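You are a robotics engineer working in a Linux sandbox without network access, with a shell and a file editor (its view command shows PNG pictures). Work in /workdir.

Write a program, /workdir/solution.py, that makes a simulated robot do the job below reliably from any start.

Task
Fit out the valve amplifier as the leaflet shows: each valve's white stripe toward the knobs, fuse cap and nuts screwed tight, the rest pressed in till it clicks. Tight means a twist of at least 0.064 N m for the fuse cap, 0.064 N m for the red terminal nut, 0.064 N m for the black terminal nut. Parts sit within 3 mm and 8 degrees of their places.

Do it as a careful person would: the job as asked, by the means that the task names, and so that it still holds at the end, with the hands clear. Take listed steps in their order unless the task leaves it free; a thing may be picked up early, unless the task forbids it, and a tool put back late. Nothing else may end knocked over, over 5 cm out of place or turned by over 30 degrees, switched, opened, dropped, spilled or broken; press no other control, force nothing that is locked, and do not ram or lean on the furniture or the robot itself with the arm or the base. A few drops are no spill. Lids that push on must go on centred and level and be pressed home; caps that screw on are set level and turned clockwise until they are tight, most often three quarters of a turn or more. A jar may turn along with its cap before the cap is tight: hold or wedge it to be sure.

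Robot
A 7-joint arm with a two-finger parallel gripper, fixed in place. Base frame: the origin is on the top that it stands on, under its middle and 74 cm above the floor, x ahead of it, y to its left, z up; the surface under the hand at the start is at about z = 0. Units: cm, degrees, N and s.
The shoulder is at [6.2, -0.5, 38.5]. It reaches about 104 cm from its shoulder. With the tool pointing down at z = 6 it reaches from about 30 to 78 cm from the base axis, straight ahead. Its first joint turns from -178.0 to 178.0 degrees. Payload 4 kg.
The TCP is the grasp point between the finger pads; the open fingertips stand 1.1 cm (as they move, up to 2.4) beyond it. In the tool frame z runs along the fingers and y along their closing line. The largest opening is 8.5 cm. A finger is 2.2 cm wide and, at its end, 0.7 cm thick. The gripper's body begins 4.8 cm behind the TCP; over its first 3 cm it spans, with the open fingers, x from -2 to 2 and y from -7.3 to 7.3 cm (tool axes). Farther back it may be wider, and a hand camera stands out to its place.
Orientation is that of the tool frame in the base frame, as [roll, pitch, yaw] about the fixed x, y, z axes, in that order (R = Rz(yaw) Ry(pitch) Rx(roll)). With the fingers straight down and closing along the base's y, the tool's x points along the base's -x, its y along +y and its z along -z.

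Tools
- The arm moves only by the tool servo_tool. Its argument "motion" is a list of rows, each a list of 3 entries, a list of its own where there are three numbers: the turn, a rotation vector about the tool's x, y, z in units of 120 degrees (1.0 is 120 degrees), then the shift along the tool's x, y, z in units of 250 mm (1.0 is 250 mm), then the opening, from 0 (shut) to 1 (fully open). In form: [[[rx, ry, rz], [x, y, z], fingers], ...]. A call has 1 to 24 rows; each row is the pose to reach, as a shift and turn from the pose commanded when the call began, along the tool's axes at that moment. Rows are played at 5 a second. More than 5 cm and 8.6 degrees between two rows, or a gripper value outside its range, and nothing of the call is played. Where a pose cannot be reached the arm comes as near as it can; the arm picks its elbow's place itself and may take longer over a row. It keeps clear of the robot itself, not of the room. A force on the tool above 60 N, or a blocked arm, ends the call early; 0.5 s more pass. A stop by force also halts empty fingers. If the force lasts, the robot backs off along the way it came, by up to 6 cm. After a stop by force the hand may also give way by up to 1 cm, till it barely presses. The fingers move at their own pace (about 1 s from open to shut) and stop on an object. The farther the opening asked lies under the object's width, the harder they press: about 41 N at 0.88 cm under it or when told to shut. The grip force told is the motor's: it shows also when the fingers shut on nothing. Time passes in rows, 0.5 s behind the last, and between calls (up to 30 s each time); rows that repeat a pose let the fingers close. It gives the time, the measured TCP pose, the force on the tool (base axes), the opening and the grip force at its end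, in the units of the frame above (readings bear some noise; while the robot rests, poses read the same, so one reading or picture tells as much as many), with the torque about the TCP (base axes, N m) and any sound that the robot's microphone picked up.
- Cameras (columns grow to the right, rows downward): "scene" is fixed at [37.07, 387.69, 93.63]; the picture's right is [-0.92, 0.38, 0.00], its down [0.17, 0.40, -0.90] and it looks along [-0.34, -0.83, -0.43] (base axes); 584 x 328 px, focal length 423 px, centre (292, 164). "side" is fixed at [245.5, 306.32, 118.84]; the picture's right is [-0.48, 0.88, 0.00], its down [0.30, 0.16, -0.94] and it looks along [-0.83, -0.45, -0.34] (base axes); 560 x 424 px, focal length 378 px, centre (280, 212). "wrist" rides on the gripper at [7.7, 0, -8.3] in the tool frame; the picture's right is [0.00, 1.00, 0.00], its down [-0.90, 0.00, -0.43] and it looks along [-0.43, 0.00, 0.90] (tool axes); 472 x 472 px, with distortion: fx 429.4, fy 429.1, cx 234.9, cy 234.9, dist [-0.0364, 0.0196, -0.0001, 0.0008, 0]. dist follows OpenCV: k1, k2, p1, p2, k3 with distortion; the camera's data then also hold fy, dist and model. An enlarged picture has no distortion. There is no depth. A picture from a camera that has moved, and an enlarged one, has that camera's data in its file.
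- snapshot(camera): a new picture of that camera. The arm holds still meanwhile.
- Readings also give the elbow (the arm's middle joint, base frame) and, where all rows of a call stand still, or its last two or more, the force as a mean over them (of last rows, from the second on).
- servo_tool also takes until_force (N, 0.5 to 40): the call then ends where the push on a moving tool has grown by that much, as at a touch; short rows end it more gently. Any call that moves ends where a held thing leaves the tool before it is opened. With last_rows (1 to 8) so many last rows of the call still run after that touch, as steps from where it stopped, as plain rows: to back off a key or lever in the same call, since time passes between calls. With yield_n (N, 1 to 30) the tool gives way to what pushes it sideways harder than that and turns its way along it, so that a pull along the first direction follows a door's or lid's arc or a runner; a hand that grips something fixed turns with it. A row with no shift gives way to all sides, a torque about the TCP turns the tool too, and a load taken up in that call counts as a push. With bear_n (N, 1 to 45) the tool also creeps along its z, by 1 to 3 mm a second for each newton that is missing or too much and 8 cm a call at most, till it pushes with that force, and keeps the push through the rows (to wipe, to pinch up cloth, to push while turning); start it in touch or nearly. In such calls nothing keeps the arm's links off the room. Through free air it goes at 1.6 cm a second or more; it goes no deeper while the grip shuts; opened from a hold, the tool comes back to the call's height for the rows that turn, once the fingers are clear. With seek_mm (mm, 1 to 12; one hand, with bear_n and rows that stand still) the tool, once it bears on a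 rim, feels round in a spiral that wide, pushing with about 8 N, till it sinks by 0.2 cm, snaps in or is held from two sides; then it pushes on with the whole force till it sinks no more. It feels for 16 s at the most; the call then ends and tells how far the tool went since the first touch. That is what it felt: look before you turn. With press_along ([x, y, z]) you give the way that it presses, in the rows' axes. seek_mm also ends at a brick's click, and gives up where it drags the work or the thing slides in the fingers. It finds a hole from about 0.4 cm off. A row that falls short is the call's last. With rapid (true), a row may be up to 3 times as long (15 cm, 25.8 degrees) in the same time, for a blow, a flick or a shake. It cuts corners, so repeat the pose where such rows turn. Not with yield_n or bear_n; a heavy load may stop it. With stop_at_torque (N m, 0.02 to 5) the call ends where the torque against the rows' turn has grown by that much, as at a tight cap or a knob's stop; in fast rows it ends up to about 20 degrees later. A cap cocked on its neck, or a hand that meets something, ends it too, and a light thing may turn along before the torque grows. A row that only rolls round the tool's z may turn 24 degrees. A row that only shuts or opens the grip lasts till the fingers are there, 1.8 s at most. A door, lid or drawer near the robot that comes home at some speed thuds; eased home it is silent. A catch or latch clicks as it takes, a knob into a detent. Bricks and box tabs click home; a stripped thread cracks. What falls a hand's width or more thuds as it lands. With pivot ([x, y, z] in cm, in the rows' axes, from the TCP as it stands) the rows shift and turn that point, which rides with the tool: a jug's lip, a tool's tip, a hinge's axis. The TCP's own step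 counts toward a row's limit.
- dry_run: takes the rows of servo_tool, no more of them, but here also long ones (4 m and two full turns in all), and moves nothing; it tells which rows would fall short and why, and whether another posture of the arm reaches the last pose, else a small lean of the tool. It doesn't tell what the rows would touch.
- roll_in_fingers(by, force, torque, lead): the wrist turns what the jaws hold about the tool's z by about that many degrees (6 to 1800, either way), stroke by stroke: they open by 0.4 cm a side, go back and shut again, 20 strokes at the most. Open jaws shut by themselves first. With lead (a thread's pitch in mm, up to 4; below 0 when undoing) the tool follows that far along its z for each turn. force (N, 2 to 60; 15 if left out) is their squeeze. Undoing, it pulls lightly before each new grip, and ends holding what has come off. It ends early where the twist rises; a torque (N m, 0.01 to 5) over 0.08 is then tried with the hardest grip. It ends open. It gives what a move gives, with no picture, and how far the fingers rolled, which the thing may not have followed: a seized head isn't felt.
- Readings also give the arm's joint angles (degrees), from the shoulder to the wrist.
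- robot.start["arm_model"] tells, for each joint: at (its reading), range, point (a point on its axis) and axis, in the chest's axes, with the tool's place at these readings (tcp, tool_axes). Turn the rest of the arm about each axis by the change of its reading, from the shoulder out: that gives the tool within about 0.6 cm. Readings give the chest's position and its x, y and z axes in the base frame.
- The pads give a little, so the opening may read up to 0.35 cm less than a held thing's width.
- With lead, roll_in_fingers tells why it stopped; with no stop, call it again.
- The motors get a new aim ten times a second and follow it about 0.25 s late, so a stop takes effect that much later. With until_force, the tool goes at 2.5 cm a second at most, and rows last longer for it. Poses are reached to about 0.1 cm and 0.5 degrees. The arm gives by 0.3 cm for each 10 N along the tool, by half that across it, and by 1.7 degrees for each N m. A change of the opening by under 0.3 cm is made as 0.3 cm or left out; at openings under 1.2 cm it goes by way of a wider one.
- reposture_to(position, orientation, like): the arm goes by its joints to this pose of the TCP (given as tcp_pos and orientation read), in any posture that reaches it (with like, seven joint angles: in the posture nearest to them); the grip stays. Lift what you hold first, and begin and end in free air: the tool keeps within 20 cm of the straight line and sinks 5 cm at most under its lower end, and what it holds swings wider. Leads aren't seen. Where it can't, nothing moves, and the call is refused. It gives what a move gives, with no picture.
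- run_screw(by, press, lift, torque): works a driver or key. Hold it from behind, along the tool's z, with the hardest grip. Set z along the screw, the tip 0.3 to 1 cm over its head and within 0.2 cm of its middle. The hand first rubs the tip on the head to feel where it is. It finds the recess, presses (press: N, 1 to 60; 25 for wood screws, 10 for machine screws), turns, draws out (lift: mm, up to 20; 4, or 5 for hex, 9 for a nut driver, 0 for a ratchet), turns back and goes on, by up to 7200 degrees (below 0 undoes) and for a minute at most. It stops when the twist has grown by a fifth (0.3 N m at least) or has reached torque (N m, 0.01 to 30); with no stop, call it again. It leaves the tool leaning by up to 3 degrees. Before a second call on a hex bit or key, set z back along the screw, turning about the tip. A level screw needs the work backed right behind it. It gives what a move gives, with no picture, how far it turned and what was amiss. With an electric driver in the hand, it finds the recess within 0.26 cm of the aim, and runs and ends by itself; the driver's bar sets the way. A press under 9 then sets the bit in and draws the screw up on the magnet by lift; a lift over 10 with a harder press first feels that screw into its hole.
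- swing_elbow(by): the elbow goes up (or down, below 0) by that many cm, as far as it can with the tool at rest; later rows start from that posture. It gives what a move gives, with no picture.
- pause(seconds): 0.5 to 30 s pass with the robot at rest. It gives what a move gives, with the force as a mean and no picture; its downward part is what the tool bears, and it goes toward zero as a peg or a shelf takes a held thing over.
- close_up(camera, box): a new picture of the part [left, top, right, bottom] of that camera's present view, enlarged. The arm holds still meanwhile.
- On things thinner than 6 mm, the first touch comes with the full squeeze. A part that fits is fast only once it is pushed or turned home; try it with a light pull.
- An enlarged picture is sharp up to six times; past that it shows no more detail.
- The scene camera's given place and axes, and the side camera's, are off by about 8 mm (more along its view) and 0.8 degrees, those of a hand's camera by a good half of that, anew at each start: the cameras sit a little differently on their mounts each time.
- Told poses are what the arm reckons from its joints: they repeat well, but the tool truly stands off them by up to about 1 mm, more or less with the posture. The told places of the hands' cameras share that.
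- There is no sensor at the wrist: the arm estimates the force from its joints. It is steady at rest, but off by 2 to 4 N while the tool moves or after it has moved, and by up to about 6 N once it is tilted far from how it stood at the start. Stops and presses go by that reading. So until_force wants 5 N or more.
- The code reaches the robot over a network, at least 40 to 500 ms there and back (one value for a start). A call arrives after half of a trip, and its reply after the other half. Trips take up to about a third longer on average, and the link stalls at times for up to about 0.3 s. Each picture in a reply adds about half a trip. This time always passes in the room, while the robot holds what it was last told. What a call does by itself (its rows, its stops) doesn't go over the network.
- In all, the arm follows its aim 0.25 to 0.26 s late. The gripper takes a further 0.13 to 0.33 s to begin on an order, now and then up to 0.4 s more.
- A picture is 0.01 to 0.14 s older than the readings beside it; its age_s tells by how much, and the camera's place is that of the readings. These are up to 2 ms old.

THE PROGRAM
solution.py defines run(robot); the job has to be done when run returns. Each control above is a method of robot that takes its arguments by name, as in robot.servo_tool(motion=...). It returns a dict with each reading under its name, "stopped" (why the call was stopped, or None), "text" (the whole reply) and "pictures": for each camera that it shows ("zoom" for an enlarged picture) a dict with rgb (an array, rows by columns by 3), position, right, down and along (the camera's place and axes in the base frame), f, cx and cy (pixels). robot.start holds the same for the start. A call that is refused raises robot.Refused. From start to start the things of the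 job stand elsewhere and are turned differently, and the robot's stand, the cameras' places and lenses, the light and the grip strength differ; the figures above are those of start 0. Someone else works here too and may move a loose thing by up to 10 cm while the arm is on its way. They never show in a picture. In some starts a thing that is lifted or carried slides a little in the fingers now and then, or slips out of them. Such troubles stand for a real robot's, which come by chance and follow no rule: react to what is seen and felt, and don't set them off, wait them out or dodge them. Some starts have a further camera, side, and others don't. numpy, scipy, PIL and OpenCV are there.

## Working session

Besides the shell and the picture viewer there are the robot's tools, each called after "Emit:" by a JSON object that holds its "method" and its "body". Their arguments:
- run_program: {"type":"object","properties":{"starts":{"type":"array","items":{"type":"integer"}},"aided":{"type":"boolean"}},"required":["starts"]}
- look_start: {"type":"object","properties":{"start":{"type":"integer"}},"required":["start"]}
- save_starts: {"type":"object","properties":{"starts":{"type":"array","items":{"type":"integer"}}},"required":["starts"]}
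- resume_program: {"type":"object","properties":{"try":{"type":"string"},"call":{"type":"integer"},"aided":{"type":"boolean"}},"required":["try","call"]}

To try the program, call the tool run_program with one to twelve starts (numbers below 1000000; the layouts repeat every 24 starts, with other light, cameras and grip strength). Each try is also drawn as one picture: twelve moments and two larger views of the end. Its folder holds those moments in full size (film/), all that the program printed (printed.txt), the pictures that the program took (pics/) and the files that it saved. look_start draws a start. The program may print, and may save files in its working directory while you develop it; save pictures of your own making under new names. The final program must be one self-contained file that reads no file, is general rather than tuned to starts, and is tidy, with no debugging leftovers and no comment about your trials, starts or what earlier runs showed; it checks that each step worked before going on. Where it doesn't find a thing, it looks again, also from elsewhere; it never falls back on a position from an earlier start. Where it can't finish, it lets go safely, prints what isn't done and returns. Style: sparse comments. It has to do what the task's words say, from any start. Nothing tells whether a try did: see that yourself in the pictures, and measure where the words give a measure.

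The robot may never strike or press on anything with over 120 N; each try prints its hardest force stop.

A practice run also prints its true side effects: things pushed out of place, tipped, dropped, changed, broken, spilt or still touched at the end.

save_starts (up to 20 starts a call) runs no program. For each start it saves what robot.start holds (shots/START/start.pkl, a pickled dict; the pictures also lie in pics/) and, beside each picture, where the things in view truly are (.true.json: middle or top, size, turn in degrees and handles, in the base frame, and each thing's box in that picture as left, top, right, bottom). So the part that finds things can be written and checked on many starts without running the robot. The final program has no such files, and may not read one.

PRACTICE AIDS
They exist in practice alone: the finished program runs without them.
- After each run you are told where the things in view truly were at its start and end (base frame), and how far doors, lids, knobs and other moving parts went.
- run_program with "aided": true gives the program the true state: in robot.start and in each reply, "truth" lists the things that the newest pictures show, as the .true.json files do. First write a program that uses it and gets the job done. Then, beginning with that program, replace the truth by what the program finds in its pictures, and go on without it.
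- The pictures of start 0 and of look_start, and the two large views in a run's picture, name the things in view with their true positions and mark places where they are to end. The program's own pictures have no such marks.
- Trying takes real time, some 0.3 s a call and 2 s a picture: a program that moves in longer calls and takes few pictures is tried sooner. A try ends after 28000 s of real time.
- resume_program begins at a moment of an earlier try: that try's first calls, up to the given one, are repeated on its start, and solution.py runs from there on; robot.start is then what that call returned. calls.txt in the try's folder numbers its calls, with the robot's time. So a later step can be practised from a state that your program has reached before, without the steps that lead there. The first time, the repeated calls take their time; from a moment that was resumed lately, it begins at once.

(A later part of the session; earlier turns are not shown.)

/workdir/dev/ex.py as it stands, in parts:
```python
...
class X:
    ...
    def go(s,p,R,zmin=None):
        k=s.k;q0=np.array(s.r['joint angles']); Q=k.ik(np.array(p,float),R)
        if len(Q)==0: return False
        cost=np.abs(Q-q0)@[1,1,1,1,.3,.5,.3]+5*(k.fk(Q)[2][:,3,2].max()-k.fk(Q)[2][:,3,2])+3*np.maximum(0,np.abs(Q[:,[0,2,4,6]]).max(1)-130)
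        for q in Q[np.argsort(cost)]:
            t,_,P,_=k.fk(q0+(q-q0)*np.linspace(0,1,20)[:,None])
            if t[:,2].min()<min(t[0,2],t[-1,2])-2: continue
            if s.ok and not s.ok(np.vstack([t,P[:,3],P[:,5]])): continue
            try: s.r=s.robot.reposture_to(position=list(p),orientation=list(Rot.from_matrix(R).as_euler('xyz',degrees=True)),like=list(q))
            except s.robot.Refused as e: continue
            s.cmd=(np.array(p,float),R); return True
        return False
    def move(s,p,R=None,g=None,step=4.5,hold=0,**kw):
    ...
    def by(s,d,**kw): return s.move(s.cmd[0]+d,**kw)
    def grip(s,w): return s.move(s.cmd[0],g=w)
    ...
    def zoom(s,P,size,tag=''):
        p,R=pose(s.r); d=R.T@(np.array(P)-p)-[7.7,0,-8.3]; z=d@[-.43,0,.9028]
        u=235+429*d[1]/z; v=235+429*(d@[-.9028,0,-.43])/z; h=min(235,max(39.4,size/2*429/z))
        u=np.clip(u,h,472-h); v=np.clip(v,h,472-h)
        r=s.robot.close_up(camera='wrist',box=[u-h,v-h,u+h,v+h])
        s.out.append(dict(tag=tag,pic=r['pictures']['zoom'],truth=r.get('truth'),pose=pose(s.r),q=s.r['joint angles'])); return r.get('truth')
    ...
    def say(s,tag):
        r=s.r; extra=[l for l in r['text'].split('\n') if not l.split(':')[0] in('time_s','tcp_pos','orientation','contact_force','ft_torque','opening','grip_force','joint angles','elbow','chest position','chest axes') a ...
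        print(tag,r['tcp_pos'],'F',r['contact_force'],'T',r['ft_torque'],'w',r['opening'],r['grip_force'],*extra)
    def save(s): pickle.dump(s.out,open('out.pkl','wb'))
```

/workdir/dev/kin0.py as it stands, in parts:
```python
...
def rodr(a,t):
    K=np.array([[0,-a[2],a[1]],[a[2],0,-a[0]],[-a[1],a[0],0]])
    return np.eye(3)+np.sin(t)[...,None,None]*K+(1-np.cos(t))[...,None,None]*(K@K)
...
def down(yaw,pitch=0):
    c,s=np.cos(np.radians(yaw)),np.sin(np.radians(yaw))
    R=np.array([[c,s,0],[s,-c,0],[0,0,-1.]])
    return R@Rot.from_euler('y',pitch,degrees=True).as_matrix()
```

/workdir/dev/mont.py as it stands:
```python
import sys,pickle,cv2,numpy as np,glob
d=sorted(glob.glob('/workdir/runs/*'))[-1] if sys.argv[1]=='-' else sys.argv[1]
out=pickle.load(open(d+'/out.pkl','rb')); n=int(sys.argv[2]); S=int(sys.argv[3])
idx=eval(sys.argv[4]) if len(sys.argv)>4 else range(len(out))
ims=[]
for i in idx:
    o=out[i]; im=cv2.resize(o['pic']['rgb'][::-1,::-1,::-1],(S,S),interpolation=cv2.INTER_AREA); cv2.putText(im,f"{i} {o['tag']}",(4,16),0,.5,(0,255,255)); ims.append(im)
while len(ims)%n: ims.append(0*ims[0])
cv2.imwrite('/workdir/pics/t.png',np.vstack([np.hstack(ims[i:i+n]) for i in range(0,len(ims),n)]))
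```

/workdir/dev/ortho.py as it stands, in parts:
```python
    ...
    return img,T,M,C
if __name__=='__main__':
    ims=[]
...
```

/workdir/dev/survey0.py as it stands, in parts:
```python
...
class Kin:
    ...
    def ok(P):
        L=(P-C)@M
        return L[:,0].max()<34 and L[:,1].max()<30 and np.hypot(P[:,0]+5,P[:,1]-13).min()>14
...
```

```bash
mkdir -p /workdir/src; cd /workdir
cat > src/00_head.py <<'EOF'
"""Fits out the valve amplifier. Lengths are in cm, angles in degrees, poses are 4x4 matrices."""
import cv2
import numpy as np
from scipy.optimize import least_squares
from scipy.spatial.transform import Rotation

EX, EY, EZ = np.eye(3)


class Trouble(Exception):
    """A step went wrong; the caller looks again and retries."""


EOF
cat > src/10_geom.py <<'EOF'
# ---------------------------------------------------------------- geometry

def norm(v):
    return np.linalg.norm(v, axis=-1)


def unit(v):
    return v / np.maximum(norm(v), 1e-9)[..., None]


def wrap(a):
    return (a + 180) % 360 - 180


def heading(v):
    return np.degrees(np.arctan2(v[..., 1], v[..., 0]))


def angle(a, b):
    return np.degrees(np.arccos(np.clip((unit(a) * unit(b)).sum(-1), -1, 1)))


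def rot(axis, deg):
    x, y, z = axis
    K = np.array([[0, -z, y], [z, 0, -x], [-y, x, 0]])
    t = np.radians(np.asarray(deg, float))[..., None, None]
    return np.eye(3) + np.sin(t) * K + (1 - np.cos(t)) * (K @ K)


def frame(p=(0, 0, 0), R=np.eye(3)):
    p = np.asarray(p, float)
    T = np.zeros(np.broadcast_shapes(p.shape[:-1], R.shape[:-2]) + (4, 4))
    T[..., :3, :3], T[..., :3, 3], T[..., 3, 3] = R, p, 1
    return T


def turn(axis, deg):
    return frame(R=rot(axis, deg))


def twist(x):
    return frame(x[:3], Rotation.from_rotvec(x[3:6], degrees=True).as_matrix())


def rotvec(R):
    return Rotation.from_matrix(R).as_rotvec(degrees=True)


inv = np.linalg.inv


def apply(T, P):
    P = np.asarray(P, float)
    if P.ndim == 1:
        return T[..., :3, :3] @ P + T[..., :3, 3]
    return P @ np.swapaxes(T[..., :3, :3], -1, -2) + T[..., None, :3, 3]


def spaced(a, b, step):
    return np.linspace(a, b, int(np.ceil(np.linalg.norm(np.subtract(b, a)) / step)) + 1)


def circle(r, z, n):
    t = np.arange(n) * 2 * np.pi / n
    return np.stack([r * np.cos(t), r * np.sin(t), np.full(n, float(z))], 1)


class Round:
    """A solid of revolution, as (z, r) from the bottom up; rims are the circles that show as edges."""

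    def __init__(self, profile, colour=None, rims=None, at=(0, 0), sides=True):
        self.z, self.r = np.array(profile, float).T
        self.colour, self.at, self.sides = colour, np.array([*at, 0.]), sides
        self.rims = [profile[0], profile[-1]] if rims is None else rims
        self.centre = self.at + EZ * (self.z[0] + self.z[-1]) / 2
        self.size = np.hypot(self.r.max(), (self.z[-1] - self.z[0]) / 2)

    def distance(self, P):
        z = P[..., 2]
        a = np.hypot(P[..., 0] - self.at[0], P[..., 1] - self.at[1]) - np.interp(z, self.z, self.r)
        b = np.maximum(self.z[0] - z, z - self.z[-1])
        return np.minimum(np.maximum(a, b), 0) + np.hypot(np.maximum(a, 0), np.maximum(b, 0))

    def skin(self, step):
        """Surface points with their normals and areas."""
        line = np.array([(self.z[0], 0), *zip(self.z, self.r), (self.z[-1], 0)])
        P, N, A = [], [], []
        for a, b in zip(line, line[1:]):
            cuts = spaced(a, b, step)
            dz, dr = unit(b - a)
            for z, r in (cuts[1:] + cuts[:-1]) / 2:
                n = max(3, int(2 * np.pi * r / step))
                P.append(circle(r, z, n))
                N.append(circle(dz, -dr, n))
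                A.append(np.full(n, 2 * np.pi * r / n * norm(b - a) / (len(cuts) - 1)))
        return np.vstack(P) + self.at, np.vstack(N), np.hstack(A)

    def hull(self, step):
        z = np.union1d(spaced(self.z[0], self.z[-1], step), [self.z[self.r.argmax()]])
        return np.vstack([circle(r, h, max(6, int(2 * np.pi * r / step) // 4 * 4 + 4))
                          for h, r in zip(z, np.interp(z, self.z, self.r))]) + self.at

    def edges(self, eye, step):
        """Points and tangents of the rims and of the outline seen from eye."""
        P, D = [np.zeros((0, 3))], [np.zeros((0, 3))]
        for z, r in self.rims:
            ring = circle(r, z, max(8, int(2 * np.pi * r / step)))
            P.append(ring)
            D.append(unit(np.cross(EZ, ring)))
        eye = eye - self.at
        for k in range(len(self.z) - 1 if self.sides else 0):
            dz, dr = self.z[k + 1] - self.z[k], self.r[k + 1] - self.r[k]
            c = (self.r[k] + dr / dz * (eye[2] - self.z[k])) / max(norm(eye[:2]), 1e-6)
            if abs(c) < 1 and dz > step:
                for side in (-1, 1):
                    out = rot(EZ, heading(eye) + side * np.degrees(np.arccos(c)))[:, 0]
                    cuts = spaced(out * self.r[k] + EZ * self.z[k], out * self.r[k + 1] + EZ * self.z[k + 1], step)
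                    P.append((cuts[1:] + cuts[:-1]) / 2)
                    D.append(unit(np.diff(cuts, axis=0)))
        return np.vstack(P) + self.at, np.vstack(D)


class Block:
    """A box between two corners, in the frame T; its edges are rounded by bevel."""

    def __init__(self, low, high, colour=None, T=np.eye(4), bevel=0.):
        self.half = np.abs(np.subtract(high, low)) / 2
        self.T = T @ frame(np.add(low, high) / 2)
        self.colour, self.bevel = colour, bevel
        self.centre, self.size = self.T[:3, 3], norm(self.half)

    def distance(self, P):
        d = np.abs((P - self.centre) @ self.T[:3, :3]) - self.half + self.bevel
        return np.minimum(d.max(-1), 0) + norm(np.maximum(d, 0)) - self.bevel

    def _grid(self, axes):
        return np.stack(np.meshgrid(*axes, indexing="ij"), -1).reshape(-1, 3)

    def skin(self, step):
        cuts = [spaced(-h, h, step) for h in self.half]
        P, N, A = [], [], []
        for k in range(3):
            for side in (-1, 1):
                face = self._grid([[side * self.half[k]] if j == k else (c[1:] + c[:-1]) / 2
                                   for j, c in enumerate(cuts)])
                P.append(face)
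                N.append(np.tile(side * self.T[:3, k], (len(face), 1)))
                A.append(np.full(len(face), 4 * self.half.prod() / self.half[k] / len(face)))
        return apply(self.T, np.vstack(P)), np.vstack(N), np.hstack(A)

    def hull(self, step):
        P = self._grid([spaced(-h, h, step) for h in self.half])
        return apply(self.T, P[(np.abs(P) > self.half - 1e-6).any(1)])

    def edges(self, eye, step):
        eye = apply(inv(self.T), eye)
        core = self.half - self.bevel
        P, D = [], []
        for k, along in enumerate(np.eye(3)):
            for corner in self._grid([[0] if j == k else [-1, 1] for j in range(3)]):
                facing = ((eye - corner * self.half) * corner > 0).sum()
                out = unit(np.cross(along, eye - corner * core)) if facing == 1 else unit(corner)
                cuts = spaced(-core[k], core[k], step)
                mid = (cuts[1:] + cuts[:-1])[:, None] / 2
                P.append(corner * core + out * np.sign(out @ corner) * self.bevel + mid * along)
                D.append(np.tile(self.T[:3, k], (len(mid), 1)))
        return apply(self.T, np.vstack(P)), np.vstack(D)


class Body:
    """Solids that move as one."""

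    def __init__(self, solids, pose=np.eye(4)):
        self.solids, self.pose = solids, pose

    def distance(self, P, reach=3.):
        """How far the points are from the body; anything beyond reach reads as reach."""
        L = apply(inv(self.pose), P.reshape(-1, 3))
        d = np.full(len(L), reach)
        low, high = L.min(0), L.max(0)
        for s in self.solids:
            if norm(np.clip(s.centre, low, high) - s.centre) < s.size + reach:
                gap = L - s.centre
                near = np.nonzero(np.einsum("ij,ij->i", gap, gap) < (s.size + reach) ** 2)[0]
                d[near] = np.minimum(d[near], s.distance(L[near]))
        return d.reshape(P.shape[:-1])


def hidden(P, eye, bodies):
    """Which of the points are out of sight from eye."""
    way = np.r_[np.arange(.15, 2, .15), np.arange(2, 14, .4)]
    rays = P[:, None] + np.minimum(way, norm(eye - P)[:, None] - 2)[..., None] * unit(eye - P)[:, None]
    lost = np.zeros(len(P), bool)
    for body in bodies:
        if not lost.all():
            opaque = Body([s for s in body.solids if s.colour != "glass"], body.pose)
            lost[~lost] = opaque.distance(rays[~lost], .1).min(1) < -.035
    return lost


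EOF
cat > src/30_view.py <<'EOF'
# ---------------------------------------------------------------- pictures

class View:
    """One undistorted picture of the wrist camera, with the tool's pose and opening at that moment."""

    def __init__(self, picture, tool, opening, mount):
        self.rgb = picture["rgb"].astype(np.float32)
        axes = np.array([picture["right"], picture["down"], picture["along"]]).T
        self.told = frame(picture["position"], Rotation.from_matrix(axes).as_matrix())
        self.f, self.middle = picture["f"], np.array([picture["cx"], picture["cy"]])
        self.tool, self.opening, self.mount = tool, opening, mount
        self.soft = np.sqrt(cv2.GaussianBlur(self.rgb, (0, 0), .7) + 8)

    @property
    def pose(self):
        return self.told @ twist(self.mount)

    @property
    def eye(self):
        return self.pose[:3, 3]

    def project(self, P, pose=None):
        L = apply(inv(self.pose if pose is None else pose), P)
        return L[..., :2] / np.maximum(L[..., 2:], .1) * self.f + self.middle

    def rays(self, uv):
        flat = (uv - self.middle) / self.f
        return np.concatenate([flat, np.ones_like(flat[..., :1])], -1) @ self.pose[:3, :3].T

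    def onto(self, uv, z):
        d = self.rays(uv)
        return self.eye + d * ((z - self.eye[2]) / np.minimum(d[..., 2], -1e-3))[..., None]

    def holds(self, uv, margin=3):
        return ((uv > margin) & (uv < np.array(self.rgb.shape[1::-1]) - 1 - margin)).all(-1)

    def scale(self, P):
        return self.f / norm(P - self.eye)

    def sample(self, image, uv):
        flat = uv.reshape(-1, 2).astype(np.float32)
        rows = np.resize(flat, (len(flat) // 512 + 1, 512, 2))
        got = cv2.remap(image, rows, None, cv2.INTER_LINEAR, borderMode=cv2.BORDER_REPLICATE)
        return got.reshape(-1, *image.shape[2:])[:len(flat)].reshape(uv.shape[:-1] + image.shape[2:])

    def hand(self):
        return Body(finger_solids(self.opening), self.tool)

    def steps_across(self, uv, normal, reach):
        """Offsets and heights of the three sharpest colour steps along each normal."""
        t = np.arange(-np.ceil(reach) - 2, np.ceil(reach) + 2.1, .5)
        aside = normal[:, ::-1] * [-1, 1]
        line = uv[:, None] + t[:, None] * normal[:, None]
        colour = sum(self.sample(self.soft, line + k * aside[:, None]) for k in (-2, -1, 0, 1, 2)) / 5
        change = colour[:, 4:] - colour[:, :-4]
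        g = norm(2 * change - change.mean(-1, keepdims=True))
        a, b, c = g[:, :-2], g[:, 1:-1], g[:, 2:]
        height = np.where((b > a) & (b >= c) & (b > .25), b, 0)
        place = t[3:-3] + .25 * (a - c) / np.minimum(a - 2 * b + c, -1e-6)
        best = np.argsort(-height, axis=1)[:, :3]
        return np.take_along_axis(place, best, 1), np.take_along_axis(height, best, 1)


def outline(view, solids, pose, others, step):
    """The visible edge points of the solids, in their own frame, with their places and normals in the picture."""
    eye = apply(inv(pose), view.eye)
    P, D = map(np.vstack, zip(*[s.edges(eye, step) for s in solids]))
    W = apply(pose, P)
    uv = view.project(W)
    seen = view.holds(uv)
    if seen.any():
        seen[seen] = ~hidden(W[seen], view.eye, [Body(solids, pose), view.hand(), *others])
    along = unit(view.project(apply(pose, P + .01 * D)) - uv)
    return P[seen], uv[seen], along[seen, ::-1] * [1, -1]


def fit_edges(solids, pose, views, pivot, loose, reach, others=(), step=.2):
    """Moves pose till the solids' edges lie on edges in the views.

    loose tells how far it may shift along and turn about the axes of the frame pivot.
    Gives the pose and the share of the visible edge that was met.
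    """
    x, loose = np.zeros(6), np.asarray(loose, float)
    own = inv(pivot) @ pose
    share = 0.
    for width in np.geomspace(reach, .06, 4):
        now, found = pivot @ twist(x) @ own, []
        for view in views:
            P, uv, normal = outline(view, solids, now, others, step)
            if len(P):
                px = view.scale(now[:3, 3])
                found.append((view, P, uv, normal, px, *view.steps_across(uv, normal, max(2, 1.5 * width * px))))
        if sum(len(f[1]) for f in found) < 8:
            return pose, 0.
        for tight in (1, .8, .65, .5):
            poses = pivot @ np.array([twist(x + d) for d in np.vstack([np.zeros(6), np.eye(6) * 1e-3])]) @ own
            H, g, met = np.diag(1 / loose ** 2), -x / loose ** 2, []
            for view, P, uv, normal, px, place, height in found:
                moved = ((view.project(apply(poses, P)) - uv) * normal).sum(-1) / px
                miss = place / px - moved[0][:, None]
                sigma = max(width * tight, .6 / px)
                w = np.minimum(height, 2.5) * np.exp(-.5 * (miss / sigma) ** 2)
                w /= w.sum(1, keepdims=True) + .3
                J = (moved[1:] - moved[0]) * 1e3
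                H += (J * w.sum(1)) @ J.T / (4 * sigma ** 2)
                g += J @ (w * miss).sum(1) / (4 * sigma ** 2)
                met.append(((np.abs(miss) < max(.05, 1 / px)) & (height > .4)).any(1))
            x = x + np.linalg.solve(H, g)
            share = np.hstack(met).mean()
    return pivot @ twist(x) @ own, share


EOF
cat > /tmp/meas.py <<'EOF'
import pickle,sys
for f in ('00_head','10_geom','30_view'): exec(open(f'/workdir/src/{f}.py').read())
np.set_printoptions(precision=3,suppress=True,linewidth=150)
def finger_solids(w): return [Block((-1.1,s*w/2,-3),(1.1,s*(w/2+1.5),1.2)) for s in(-1,1)]+[Block((-2,s*w/2,-6),(2,s*(w/2+3),-2.5)) for s in(-1,1)]
x,FX=pickle.load(open('/tmp/ba.pkl','rb'))
def mk(o,fx): return View(o['pic'],frame(*o['pose']),8.5,np.r_[fx[:3],np.degrees(fx[3:])])
out=pickle.load(open('/workdir/runs/011_start4/out.pkl','rb'))
V=[mk(o,FX[i] if i<11 else x[6:]) for i,o in enumerate(out)]
V2=[mk(o,x[6:]) for o in pickle.load(open('/workdir/runs/010_start4/out.pkl','rb'))]
CH=frame([31,14,0],rot(EZ,-90))
def dims(build,p0,views,posef,reach=.3,sig=None,others=()):
    p=np.array(p0,float); p0=p.copy(); sig=np.ones(len(p)) if sig is None else np.array(sig)
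    for width in np.geomspace(reach,.03,6):
        obs=[]
        for v in views:
            T=posef(p); S=build(p); eye=apply(inv(T),v.eye)
            E=lambda q,v=v: [np.vstack(a) for a in zip(*[s.edges(apply(inv(posef(q)),v.eye),.12) for s in build(q)])]
            P,D=E(p); W=apply(T,P); uv=v.project(W); ok=v.holds(uv)
            if not ok.any(): continue
            ok[ok]=~hidden(W[ok],v.eye,[Body(S,T),v.hand(),*others])
            if not ok.any(): continue
            n=unit(v.project(apply(T,P+.01*D))-uv)[:,::-1]*[1,-1]; px=v.scale(W.mean(0))
            J=[]
            for k in range(len(p)):
                for h in (1e-5,-1e-5):
                    q=p.copy();q[k]+=h; Q=E(q)[0]
                    if len(Q)==len(P): J.append(((v.project(apply(posef(q),Q))-uv)*n).sum(1)[ok]/px/h); break
                else: J.append(np.zeros(ok.sum()))
            obs.append((np.array(J),px,*v.steps_across(uv[ok],n[ok],max(2,1.5*width*px))))
        d=np.zeros(len(p))
        for it in range(6):
            H=np.diag(1/sig**2);g=(p0-p-d)/sig**2; m=[]
            for J,px,pl,h in obs:
                miss=pl/px-(d@J)[:,None]; s=max(width*.7,.5/px); w=np.minimum(h,2.5)*np.exp(-.5*(miss/s)**2); w/=w.sum(1,keepdims=True)+.3
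                H+=(J*w.sum(1))@J.T/s**2; g+=J@(w*miss).sum(1)/s**2; m.append(w.sum(1)>.4)
            d+=np.linalg.solve(H,g)
        p+=d
    return p,np.hstack(m).mean().round(2)
def draw(v,S,T,others=()):
    im=cv2.resize(v.rgb[...,::-1].astype('u1'),None,fx=2,fy=2)
    for u in outline(v,S,T,others,.15)[1]: cv2.circle(im,tuple((u*2+.5).round().astype(int).tolist()),1,(0,255,0),-1)
    return im
if __name__=='__main__':
    C=V[:11]+V2[6:]
    cf=lambda p:CH
    print('box',dims(lambda p:[Block((p[0],p[1],0),(p[2],p[3],p[4]),bevel=.1)],[-17,-10,17,10,5.2],C,cf,.6))
    for u in(-13.2,0,13.2): print('sock',dims(lambda p:[Round([(p[5],p[2]),(p[3],p[2]),(7,p[4])],at=p[:2],rims=[(p[5],p[2]),(7,p[4])])],[u,-.45,1.8,6.9,1.7,5.3],C,cf,.3))
    for u in(-4.4,4.4): print('ring',dims(lambda p:[Round([(p[4],p[2]),(p[3],p[2])],at=p[:2])],[u,6,2.2,6.6,5.3],C,cf,.4))
    for u in(-13.2,13.2): print('trafo',dims(lambda p:[Block((p[0]-p[2],p[1]-p[3],5.2),(p[0]+p[2],p[1]+p[3],p[4]),bevel=.15)],[u,6,2.5,2.6,10.6],C,cf,.5))
    print('fuse',dims(lambda p:[Round([(p[6],p[2]),(p[3],p[2])],at=p[:2]),Round([(p[3],p[4]),(p[5],p[4])],at=p[:2])],[-14,-6.5,.95,6.8,.7,7.8,5.3],C,cf,.4))
    print('lamp',dims(lambda p:[Round([(p[6],p[2]),(p[3],p[2])],at=p[:2]),Round([(p[3],p[4]),(p[5],p[4])],at=p[:2])],[-9.2,-6.5,.95,5.6,.5,6.5,5.3],C,cf,.4))
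    for u in(-3.6,2.4): print('shaft',dims(lambda p:[Round([(5.5,p[2]),(p[3],p[2])],at=p[:2])],[u,-6.5,.3,6.6],C,cf,.4))
    for u in(8.8,13.6): print('term',dims(lambda p:[Round([(p[6],p[2]),(p[3],p[2])],at=p[:2]),Round([(p[3],p[4]),(p[5],p[4])],at=p[:2])],[u,-6.5,.95,5.7,.3,7,5.3],C,cf,.5))
EOF
python3 /tmp/meas.py
```

```text
box (array([-17.002, -10.081,  17.043,   9.973,   5.615]), np.float64(0.78))
sock (array([-13.172,  -0.471,   1.748,   6.9  ,   1.735,   5.557]), np.float64(0.8))
sock (array([ 0.005, -0.455,  1.746,  6.9  ,  1.747,  5.613]), np.float64(0.88))
sock (array([13.179, -0.453,  1.738,  6.9  ,  1.743,  5.595]), np.float64(0.89))
ring (array([-4.184,  6.052,  1.949,  6.833,  6.   ]), np.float64(0.63))
ring (array([4.197, 6.065, 1.948, 6.85 , 5.884]), np.float64(0.58))
trafo (array([-12.478,   6.149,   2.408,   2.602,  10.466]), np.float64(0.67))
trafo (array([12.518,  6.155,  2.407,  2.6  , 10.524]), np.float64(0.57))
fuse (array([-13.966,  -6.835,   0.851,   7.06 ,   0.855,   7.058,   5.557]), np.float64(0.84))
lamp (array([-9.192, -6.848,  0.895,  5.865,  0.487,  6.486,  5.863]), np.float64(0.78))
shaft (array([-3.524, -6.709,  0.   ,  6.8  ]), np.float64(0.68))
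shaft (array([ 2.593, -6.638,  0.208,  5.782]), np.float64(0.61))
term (array([ 9.018, -6.834,  0.876,  5.646,  0.88 ,  6.086,  5.648]), np.float64(0.86))
term (array([13.814, -6.83 ,  0.885,  6.1  ,  0.269,  6.19 ,  5.68 ]), np.float64(0.82))
```

```bash
cd /workdir; cat > /tmp/m2.py <<'EOF'
exec(open('/tmp/meas.py').read().split("if __name__")[0])
CH=CH@frame([0,-.05,0]); C=V[:11]+V2[6:]; cf=lambda p:CH
two=lambda p:[Round([(5.6,p[2]),(p[3],p[2])],at=p[:2]),Round([(p[3],p[4]),(p[5],p[4])],at=p[:2])]
def best(name,b,p0,k,vals,reach=.15):
    r=[]
    for v in vals:
        p=list(p0);p[k]=v; r.append(dims(b,p,C,cf,reach,[.1]*len(p)))
    print(name,*sorted(r,key=lambda a:-a[1])[:2]); return b(max(r,key=lambda a:a[1])[0])
S=[]
S+=best('fuse',two,[-14,-6.8,.85,7.1,.6,7.9],5,[7.6,7.8,8,8.2])
S+=best('lamp',two,[-9.2,-6.8,.9,5.9,.49,6.5],5,[6.5,6.7,6.9])
for u in(-3.4,2.8): S+=best('shaft',lambda p:[Round([(5.9,p[2]),(p[3],p[2])],at=p[:2])],[u,-6.8,.3,6.9],3,[6.6,6.8,7,7.2],.25)
for u in(9,13.8): S+=best('term',two,[u,-6.8,.88,6.1,.28,7.2],5,[7,7.2,7.4])
S+=best('ring',lambda p:[Round([(5.6,p[2]),(p[3],p[2])],at=p[:2],rims=[(5.6,p[2]),(p[3],p[2]),(p[3],p[4])])],[4.2,6.1,2.2,7,1.9],3,[6.8,7,7.2])
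S+=best('trafo',lambda p:[Block((p[0]-p[2],p[1]-p[3],5.6),(p[0]+p[2],p[1]+p[3],p[4]),bevel=.2)],[12.5,6.2,2.4,2.6,10.6],4,[10.6])
cv2.imwrite('/workdir/pics/t.png',np.hstack([cv2.resize(draw(v,S,CH),(470,470),interpolation=cv2.INTER_AREA) for v in (V2[6],V2[7],V2[8],V2[10])]))
EOF
python3 /tmp/m2.py
```

```text
fuse (array([-13.968,  -6.787,   0.854,   7.048,   0.615,   7.684]), np.float64(0.78)) (array([-13.968,  -6.787,   0.854,   7.048,   0.616,   7.686]), np.float64(0.78))
lamp (array([-9.19 , -6.791,  0.91 ,  5.873,  0.489,  6.484]), np.float64(0.73)) (array([-9.19 , -6.791,  0.91 ,  5.873,  0.489,  6.485]), np.float64(0.73))
shaft (array([-3.289, -6.792,  0.298,  6.844]), np.float64(0.68)) (array([-3.29 , -6.792,  0.299,  6.85 ]), np.float64(0.68))
shaft (array([ 2.818, -6.866,  0.131,  6.759]), np.float64(0.67)) (array([ 2.815, -6.863,  0.128,  6.772]), np.float64(0.67))
term (array([ 9.013, -6.782,  0.875,  6.12 ,  0.274,  7.039]), np.float64(0.83)) (array([ 9.013, -6.782,  0.875,  6.118,  0.273,  7.12 ]), np.float64(0.83))
term (array([13.813, -6.781,  0.873,  6.124,  0.28 ,  6.972]), np.float64(0.86)) (array([13.813, -6.781,  0.873,  6.125,  0.279,  7.017]), np.float64(0.86))
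ring (array([4.003, 6.196, 2.117, 6.828, 1.77 ]), np.float64(0.84)) (array([4.003, 6.196, 2.117, 6.828, 1.77 ]), np.float64(0.84))
trafo (array([12.513,  6.203,  2.422,  2.613, 10.538]), np.float64(0.63))
```

View /workdir/pics/t.png

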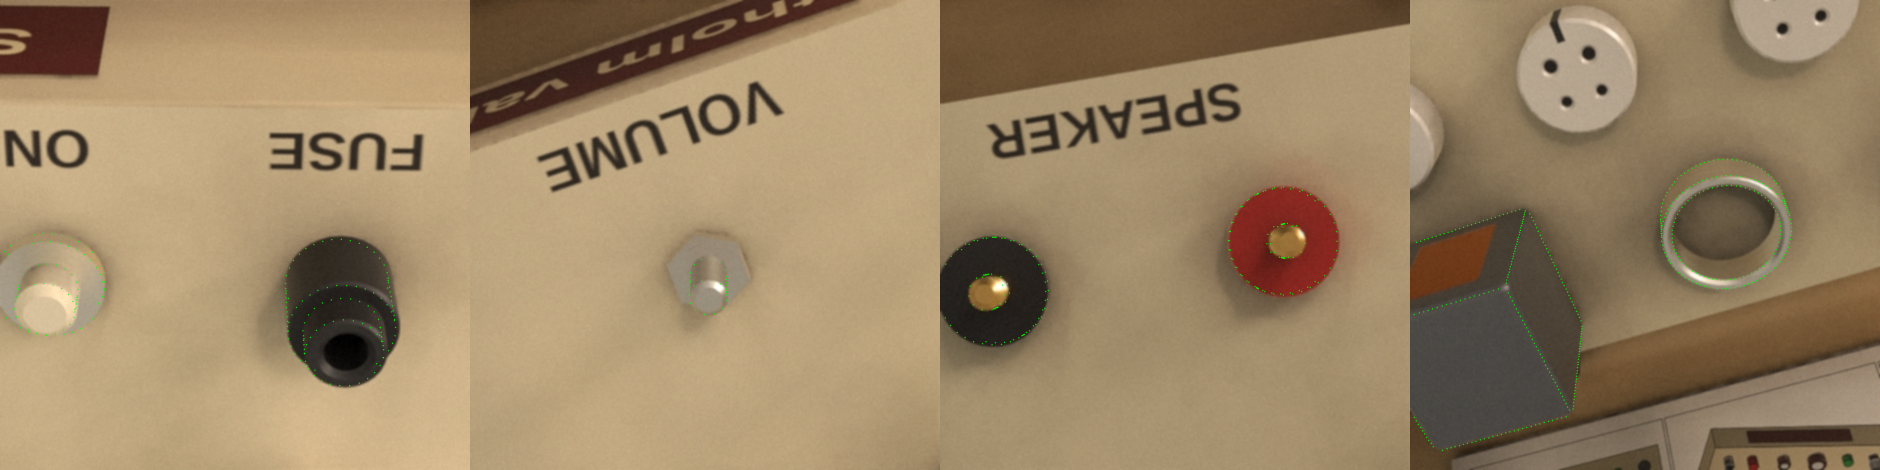

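```bash
cd /workdir; cat > /tmp/m3.py <<'EOF'
exec(open('/tmp/meas.py').read().split("if __name__")[0])
CH=CH@frame([0,-.05,0]); C=V[:11]+V2[6:]; cf=lambda p:CH
for u in (2.5,2.7,2.9,3.1,-3.3): print(dims(lambda p:[Round([(5.85,.3),(6.85,.3)],at=p[:2],rims=[(6.85,.3)])],[u,-6.8],C,cf,.12))
ims=[]
def stand(name,vs,c,b,p0,reach=.15,yaw=False):
    pf=lambda p:frame([p[0],p[1],0],rot(EZ,p[2]*10 if yaw else 0))
    p,s=dims(b,[*c,*p0],vs,pf,reach,[.2]*(2+len(p0))); print(name,p,s); ims.append(draw(vs[0],b(p),pf(p)))
cyl=lambda p:[Round([(0,p[2]),(p[3],p[2])])]
cyl2=lambda p:[Round([(0,p[2]),(p[3],p[2]),(p[4],p[5])],rims=[(0,p[2]),(p[3],p[2]),(p[4],p[5])])]
stand('cap',V[11:13],[30,-12.9],cyl,[1.08,2.25])
stand('lk',V[13:15],[19.7,-16.8],cyl2,[1.68,1.6,1.8,1.1])
stand('red',V[15:17],[25.2,-6.6],cyl,[.92,1.5])
stand('sk',V[17:19],[34.5,-7.6],cyl2,[1.18,1.6,1.8,.78])
stand('cov',V[19:21],[41.5,-10.2],lambda p:[Block((-p[3],-p[4],0),(p[3],p[4],p[5]),bevel=.2)],[-3.1,2.8,3,5.8],yaw=True)
stand('blk',V[23:25],[44.4,.6],cyl,[.92,1.5])
stand('lens',V[25:27],[48.9,51.6],cyl,[.9,1.15])
def lie(c,yaw,tilt,L): return lambda p:frame([c[0]+p[0],c[1]+p[1],c[2]],rot(EZ,yaw+p[2]*10)@rot(EY,tilt))@frame([0,0,-L/2])
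b=lambda p:[Round([(0,p[3]),(p[4],p[3])],rims=[(0,p[3]),(p[4],p[3]),(p[5],p[3]),(p[6],p[3])])]
for y in(76,256):
    pf=lie([44.5,-21.3,1.75],y,90,6.2); p,s=dims(b,[0,0,0,1.75,6.1,4.7,5.1],V[21:23],pf,.2,[.2]*7); print('capa',y,p,s)
    if s>.7: ims.append(draw(V[21],b(p),pf(p)))
cv2.imwrite('/workdir/pics/t.png',np.hstack([cv2.resize(i,(240,240),interpolation=cv2.INTER_AREA) for i in ims]))
# rectified valve pictures in the plane of the axis
ims=[]
for v,c,y,t,L in((V2[0],[8.6,38.4,1.8],2-90,88,10),(V2[2],[21.2,47.6,1.4],-100-90,91,8.4),(V2[3],[29.3,50,2],-177-90,86,11.7)):
    T=lie(c,y,t,L)(np.zeros(3)); e=apply(inv(T),v.eye); side=unit(np.cross(EZ,e)); S=50
    zz,rr=np.meshgrid(np.arange(-.5,12.2,1/S),np.arange(-2.5,2.5,1/S))
    im=v.sample(v.rgb,v.project(apply(T,(zz[...,None]*EZ+rr[...,None]*side).reshape(-1,3)))).reshape(*zz.shape,3)[...,::-1].astype('u1').copy()
    for z in range(13):
        cv2.putText(im,str(z),(int((z+.5)*S),12),0,.4,(0,255,255))
        for r in range(-2,3): cv2.circle(im,(int((z+.5)*S),int((r+2.5)*S)),1,(0,255,0),-1)
    ims.append(im)
t=cv2.imread('/workdir/pics/t.png'); v=np.hstack(ims); W=max(t.shape[1],v.shape[1]); pad=lambda a:cv2.copyMakeBorder(a,0,0,0,W-a.shape[1],0)
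cv2.imwrite('/workdir/pics/t.png',np.vstack([pad(t),pad(v)]))
EOF
python3 /tmp/m3.py
```

```text
(array([ 2.387, -6.752]), np.float64(0.39))
(array([ 2.538, -6.859]), np.float64(0.45))
(array([ 3.005, -6.818]), np.float64(0.62))
(array([ 3.005, -6.818]), np.float64(0.63))
(array([-3.29 , -6.798]), np.float64(0.67))
cap [ 29.984 -12.931   1.096   2.165] 1.0
lk [ 19.641 -16.812   1.686   1.712   1.838   1.106] 0.97
red [25.186 -6.633  0.943  1.561] 1.0
sk [34.448 -7.668  1.191  1.663  1.785  0.786] 0.96
cov [ 41.444 -10.238  -3.163   2.752   2.997   5.81 ] 0.78
blk [44.371  0.568  0.945  1.534] 1.0
lens [48.91  51.535  0.904  1.066] 1.0
capa 76 [-0.085  0.022 -0.361  1.6    5.993  4.573  5.218] 0.18
capa 256 [-0.135 -0.162 -0.23   1.59   6.053  4.182  4.699] 0.17
```

View /workdir/pics/t.png

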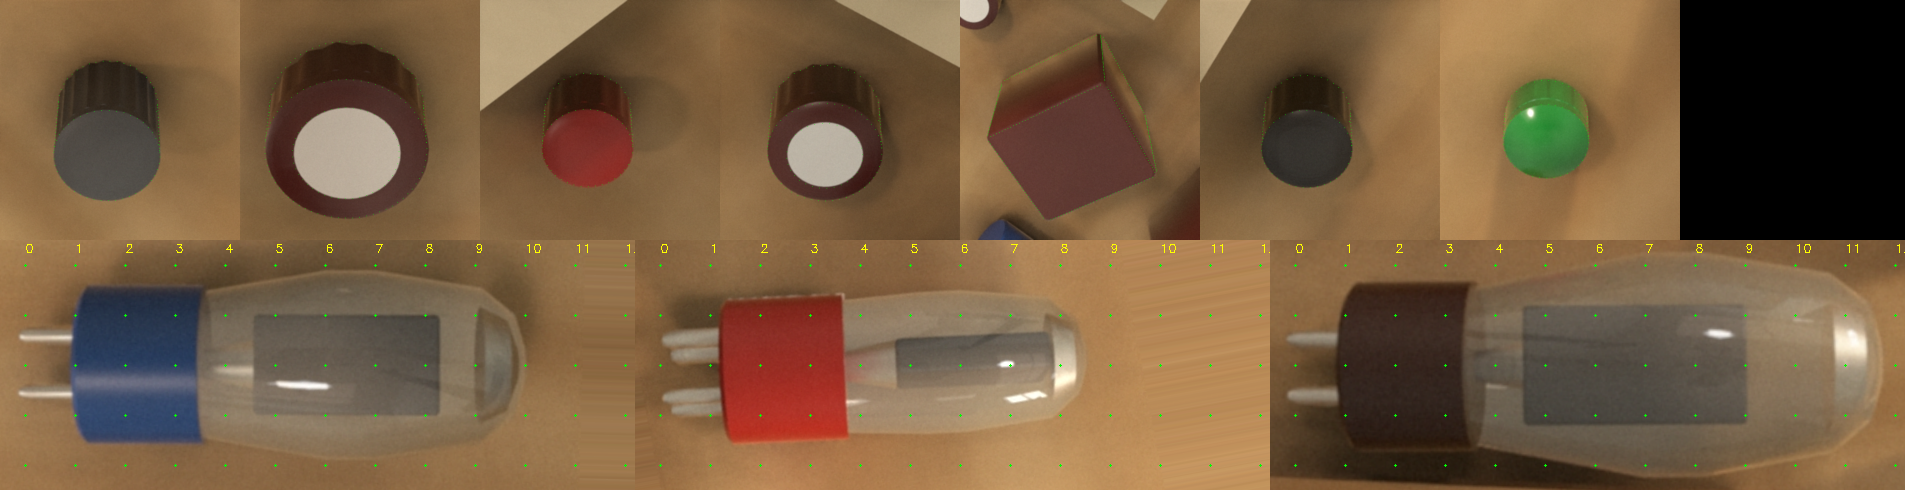

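```bash
cd /workdir
cp /tmp/meas.py dev/meas.py; cp /tmp/ba.pkl dev/ba.pkl
cat >> dev/ex.py <<'EOF'
    def exact(s,p,R=None):
        R=s.cmd[1] if R is None else R; p=np.array(p,float); s.move(p,R)
        p1,R1=pose(s.r); s.move(p+(p-p1),R@R1.T@R)
    def tr(s,name,near):
        T=[t for t in s.zoom(near,9,name) if t['name']==name]
        if T: t=min(T,key=lambda t:np.linalg.norm(np.array(t['centre'])-near)); print('  truth',name,t['centre'],t['yaw'],t['tilt']); return t
EOF
cat dev/kin0.py dev/ex.py > solution.py; cat >> solution.py <<'EOF'
def run(robot):
    x=X(robot); x.by([0,0,5])
    ch=lambda u,v,z:np.array([30.95+v,14-u,z])
    x.go([12,50,30],down(150)); x.move([12,50,4],step=4.5)
    for w in (8.5,6,4,2,0):
        x.move([12,50,3.2],g=w,hold=3); x.move([12,50,0.5],until_force=5,step=.2); x.say('table')
    x.move([12,50,25],g=8.5)
    # cover
    x.go([41.44,-10.24,25],down(-31.6+90)); x.exact([41.44,-10.24,5.5]); x.grip(0); x.say('cov grip'); x.by([0,0,14]); x.tr('transformer cover',x.cmd[0])
    x.move(ch(12.5,6.2,19.5),down(0)); x.exact(ch(12.5,6.2,16.6)); x.say('hover')
    x.move(ch(12.5,6.2,10),until_force=8,step=.5); x.say('touch')
    x.move(x.cmd[0],bear_n=15,hold=6); x.say('bear15')
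    x.move(x.cmd[0],bear_n=35,hold=6); x.say('bear35')
    x.grip(7); x.by([0,0,12]); x.tr('transformer cover',ch(12.5,6.2,8))
    # fuse
    x.move([30,20,30]); x.go([34.4,37.2,25],down(100)); x.move([34.4,37.2,8],g=2.5); x.exact([34.4,37.2,4.6]); x.grip(0); x.say('fuse grip'); x.by([0,0,10]); x.tr('fuse',x.cmd[0]-[0,0,3])
    x.exact(ch(-14,-6.8,12.9)); x.tr('fuse',x.cmd[0]-[0,0,3]); x.move(ch(-14,-6.8,9.5),until_force=8,step=.3); x.say('touch')
    x.move(x.cmd[0],bear_n=15,hold=6); x.say('bear15')
    x.grip(2); x.by([0,0,6]);x.tr('fuse',ch(-14,-6.8,7))
    x.grip(0); x.move(ch(-14,-6.8,9),until_force=25,step=.5); x.say('push'); x.by([0,0,6]);x.tr('fuse',ch(-14,-6.8,7))
    # cap
    x.by([0,0,8]); x.go([30,-12.93,25],down(0)); x.move([30,-12.93,7],g=4); x.exact([29.98,-12.93,3.0]); x.grip(0); x.say('cap grip'); x.by([0,0,17])
    x.move([33,10,22]); x.move(ch(-14,-6.8,20),down(30)); x.exact(ch(-14,-6.8,11.6)); x.tr('fuse cap',x.cmd[0]-[0,0,2]); x.move(ch(-14,-6.8,9),until_force=6,step=.3); x.say('touch')
    R=x.cmd[1]
    for i in range(3):
        x.move(x.cmd[0],x.cmd[1]@rodr(EZ,np.radians(np.array(90.))),stop_at_torque=.15,bear_n=5); x.say('turn'); print(x.r['orientation'])
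        if x.r['stopped']: break
    x.tr('fuse cap',x.cmd[0]-[0,0,2])
    x.r=robot.roll_in_fingers(by=720,force=30,torque=.15,lead=1); x.say('roll'); x.cmd=pose(x.r); x.g=.5; x.by([0,0,6]); x.tr('fuse cap',ch(-14,-6.8,8))
    x.save()
EOF
```

```text
(no output)
```

Emit:
{"method": "run_program", "body": {"starts": [4], "aided": true}}

```text
start 4: the program ran to its end; ended at 125 s after 69 calls; force stops 0; side effects: none; picture: runs/012_start4/film.png
truly, at the start (base frame, cm): fuse middle [34.4, 37.2, 1.6], turned -90.0 degrees; transformer cover middle [52.7, -12.8, 2.9], turned -3.0 degrees; transformer cover middle [41.5, -10.2, 2.9], turned -31.0 degrees; black terminal nut middle [44.4, 0.6, 0.9], turned -60.0 degrees; small valve middle [53.0, 40.4, 1.4], turned 28.0 degrees; valve shield middle [24.8, 38.4, 2.1], turned -180.0 degrees; valve shield middle [16.2, 14.5, 2.1], turned -86.0 degrees; medium valve middle [8.6, 38.4, 1.8], turned 2.0 degrees; large valve middle [29.3, 50.0, 2.0], turned -177.0 degrees; large valve middle [52.3, 59.2, 2.0], turned -119.0 degrees; leaflet middle [58.4, 14.0, 13.3], turned -90.0 degrees; amplifier chassis middle [31.0, 14.0, 5.3], turned -90.0 degrees
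truly, at the end (base frame, cm): transformer cover middle [37.2, 1.5, 8.5], turned -90.0 degrees; fuse cap middle [24.3, 28.0, 8.6], turned -74.0 degrees; valve shield middle [24.8, 38.4, 2.1], turned -180.0 degrees; valve shield middle [16.2, 14.5, 2.1], turned -86.0 degrees; medium valve middle [8.6, 38.4, 1.8], turned 2.0 degrees; large valve middle [29.3, 50.0, 2.0], turned -177.0 degrees; large valve middle [52.3, 59.2, 2.0], turned -119.0 degrees; amplifier chassis middle [31.0, 14.0, 5.3], turned -90.0 degrees; valve holder middle [38.0, 44.0, 0.8], turned -90.0 degrees; leaflet middle [58.4, 14.0, 13.3], turned -90.0 degrees
-0.1] w 5.6 36.3 stopped in row 13: the force on the tool changed by as much as was asked; the commanded pose now lies on the row's line, as far along as the tool got
bear15 [37.15, 1.51, 11.14] F [-3.1, -1.3, 14.6] T [0.2, -0.02, -0.07] w 5.6 36.5 mean force: [-2.31, -1.53, 12.02] heard: snap
bear35 [37.19, 1.51, 11.01] F [-4.8, -1.3, 34.1] T [0.09, 0.06, -0.12] w 5.6 37.5 mean force: [-5.4, -1.38, 31.87]
  truth transformer cover [37.2, 1.5, 8.5] -90.0 0
fuse grip [34.43, 37.13, 4.58] F [1.5, -1.0, 1.2] T [0.33, 0.23, 0.07] w 0.6 35.6 mean force: [1.46, -0.92, 1.18]
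  truth fuse [34.3, 37.2, 11.6] -90.0 0
  truth fuse [24.1, 28.1, 9.9] -91.0 0
touch [24.14, 28.07, 10.38] F [-0.3, -1.1, 2.1] T [0.34, -0.03, -0.02] w 0.56 35.6 stopped in row 11: the force on the tool changed by as much as was asked; the commanded pose now lies on the row's line, as far along as the tool got
bear15 [24.15, 28.07, 10.38] F [-1.4, -2.9, 14.8] T [0.31, 0.0, -0.02] w 0.56 35.3 mean force: [-1.32, -2.96, 13.81]
  truth fuse [24.2, 28.0, 7.4] -102.0 0
push [24.21, 28.07, 11.37] F [-2.0, -0.9, 2.0] T [0.24, -0.25, 0.01] w 0.0 26.5 stopped in row 13: the force on the tool changed by as much as was asked; the commanded pose now lies on the row's line, as far along as the tool got
  truth fuse [24.2, 28.0, 7.4] -102.0 0
cap grip [29.92, -12.98, 3.0] F [0.2, -0.6, 0.1] T [0.14, 0.17, -0.1] w 2.2 36.6 mean force: [0.25, -0.46, -0.22]
  truth fuse cap [24.2, 28.1, 9.8] -161.0 0
touch [24.13, 27.98, 10.74] F [-0.6, -1.1, 0.7] T [-0.02, 0.1, -0.04] w 2.16 36.7 stopped in row 5: the force on the tool changed by as much as was asked; the commanded pose now lies on the row's line, as far along as the tool got
turn [24.21, 28.06, 10.5] F [-1.6, 1.0, 5.6] T [0.1, 0.14, -0.05] w 2.12 37.1
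[-179.8, 0.3, -60.0]
turn [24.27, 28.04, 10.46] F [1.5, -1.0, 4.8] T [0.17, 0.16, 0.0] w 2.12 36.9
[180.0, 0.2, -150.1]
turn [30.34, 24.42, 9.78] F [0.5, -3.1, -0.4] T [0.64, 0.0, 0.12] w 0.0 29.6 out of reach, approached as far as the arm can: row 7 (row 7: joint 7 at its end (1 is at the shoulder); short by 0.0 cm and 2.0 degrees) stopped in row 8: the held thing left the tool; the commanded pose is now the measured one
[-177.1, 12.6, 161.1]
  truth fuse cap [24.3, 28.0, 8.6] -74.0 0
roll [30.31, 24.41, 9.8] F [0.6, -3.0, -0.3] T [0.64, 0.02, 0.11] w 0.0 30.0 mean force: [0.55, -2.8, -0.32] fingers rolled: 0.0 strokes: 0 stopped: the jaws are shut, and hold nothing
  truth fuse cap [24.3, 28.0, 8.6] -74.0 0
```

```bash
cd /workdir; python3 dev/mont.py - 9 210; d=$(ls -d runs/* | tail -1); head -c 3500 $d/printed.txt
```

```text
table [12.0, 50.0, 1.07] F [0.1, 0.6, 1.7] T [0.05, 0.09, -0.01] w 8.53 0.7 stopped in row 14: the force on the tool changed by as much as was asked; the commanded pose now lies on the row's line, as far along as the tool got
table [12.0, 49.96, 1.88] F [0.8, -0.9, 1.6] T [0.03, 0.24, -0.07] w 6.04 0.0 stopped in row 9: the force on the tool changed by as much as was asked; the commanded pose now lies on the row's line, as far along as the tool got
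table [12.02, 50.01, 2.25] F [0.4, -0.3, 1.2] T [0.18, 0.06, -0.03] w 4.04 0.1 stopped in row 7: the force on the tool changed by as much as was asked; the commanded pose now lies on the row's line, as far along as the tool got
table [12.06, 50.0, 2.42] F [-2.6, -1.2, 1.3] T [0.17, -0.3, -0.02] w 2.04 0.0 stopped in row 6: the force on the tool changed by as much as was asked; the commanded pose now lies on the row's line, as far along as the tool got
table [11.96, 50.0, 2.37] F [0.0, -1.2, 1.1] T [0.14, 0.04, -0.03] w 0.0 26.5 stopped in row 7: the force on the tool changed by as much as was asked; the commanded pose now lies on the row's line, as far along as the tool got
cov grip [41.47, -10.27, 5.53] F [-1.5, -0.8, -0.7] T [0.14, -0.18, 0.02] w 5.6 36.4 mean force: [-1.51, -0.73, -0.56]
  truth transformer cover [41.5, -10.2, 16.9] -31.0 0
hover [37.18, 1.5, 16.61] F [0.9, 0.6, 1.0] T [0.12, 0.1, 0.03] w 5.6 36.5
touch [37.16, 1.52, 11.27] F [0.1, -1.0, 2.3] T [0.12, 0.07, -0.1] w 5.6 36.3 stopped in row 13: the force on the tool changed by as much as was asked; the commanded pose now lies on the row's line, as far along as the tool got
bear15 [37.15, 1.51, 11.14] F [-3.1, -1.3, 14.6] T [0.2, -0.02, -0.07] w 5.6 36.5 mean force: [-2.31, -1.53, 12.02] heard: snap
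bear35 [37.19, 1.51, 11.01] F [-4.8, -1.3, 34.1] T [0.09, 0.06, -0.12] w 5.6 37.5 mean force: [-5.4, -1.38, 31.87]
  truth transformer cover [37.2, 1.5, 8.5] -90.0 0
fuse grip [34.43, 37.13, 4.58] F [1.5, -1.0, 1.2] T [0.33, 0.23, 0.07] w 0.6 35.6 mean force: [1.46, -0.92, 1.18]
  truth fuse [34.3, 37.2, 11.6] -90.0 0
  truth fuse [24.1, 28.1, 9.9] -91.0 0
touch [24.14, 28.07, 10.38] F [-0.3, -1.1, 2.1] T [0.34, -0.03, -0.02] w 0.56 35.6 stopped in row 11: the force on the tool changed by as much as was asked; the commanded pose now lies on the row's line, as far along as the tool got
bear15 [24.15, 28.07, 10.38] F [-1.4, -2.9, 14.8] T [0.31, 0.0, -0.02] w 0.56 35.3 mean force: [-1.32, -2.96, 13.81]
  truth fuse [24.2, 28.0, 7.4] -102.0 0
push [24.21, 28.07, 11.37] F [-2.0, -0.9, 2.0] T [0.24, -0.25, 0.01] w 0.0 26.5 stopped in row 13: the force on the tool changed by as much as was asked; the commanded pose now lies on the row's line, as far along as the tool got
  truth fuse [24.2, 28.0, 7.4] -102.0 0
cap grip [29.92, -12.98, 3.0] F [0.2, -0.6, 0.1] T [0.14, 0.17, -0.1] w 2.2 36.6 mean force: [0.25, -0.46, -0.22]
  truth fuse cap [24.2, 28.1, 9.8] -161.0 0
touch [24.13, 27.98, 10.74] F [-0.6, -1.1, 0.7] T [-0.02, 0.1, -0.04] w 2.16 36.7 stopped in row 5: the force on the tool changed by as much as was asked; the commanded pose now lies on the row's line, as far along as the tool got
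turn [24.21, 28.06, 10.5] F [-1.6, 1.0, 5.6] T [0.1, 0.14, -0.05] w 2.12 37.1
[-179.8, 0.3, -60.0]
turn [24.27, 28.04, 10.46] F [1.5, -1.0, 4.8] T [0.17, 0.16, 0.0] w 2.12 36.9
[180.0, 0.2, -150.1]
turn [30.34, 24.42, 9.78] F [0.5, -3.1, -0.4] T [0.64, 0.0, 0.12] w 0.0 29.6 out of reach, approached as far as the arm can: row 7 (row 7: joint 7 at its 
```

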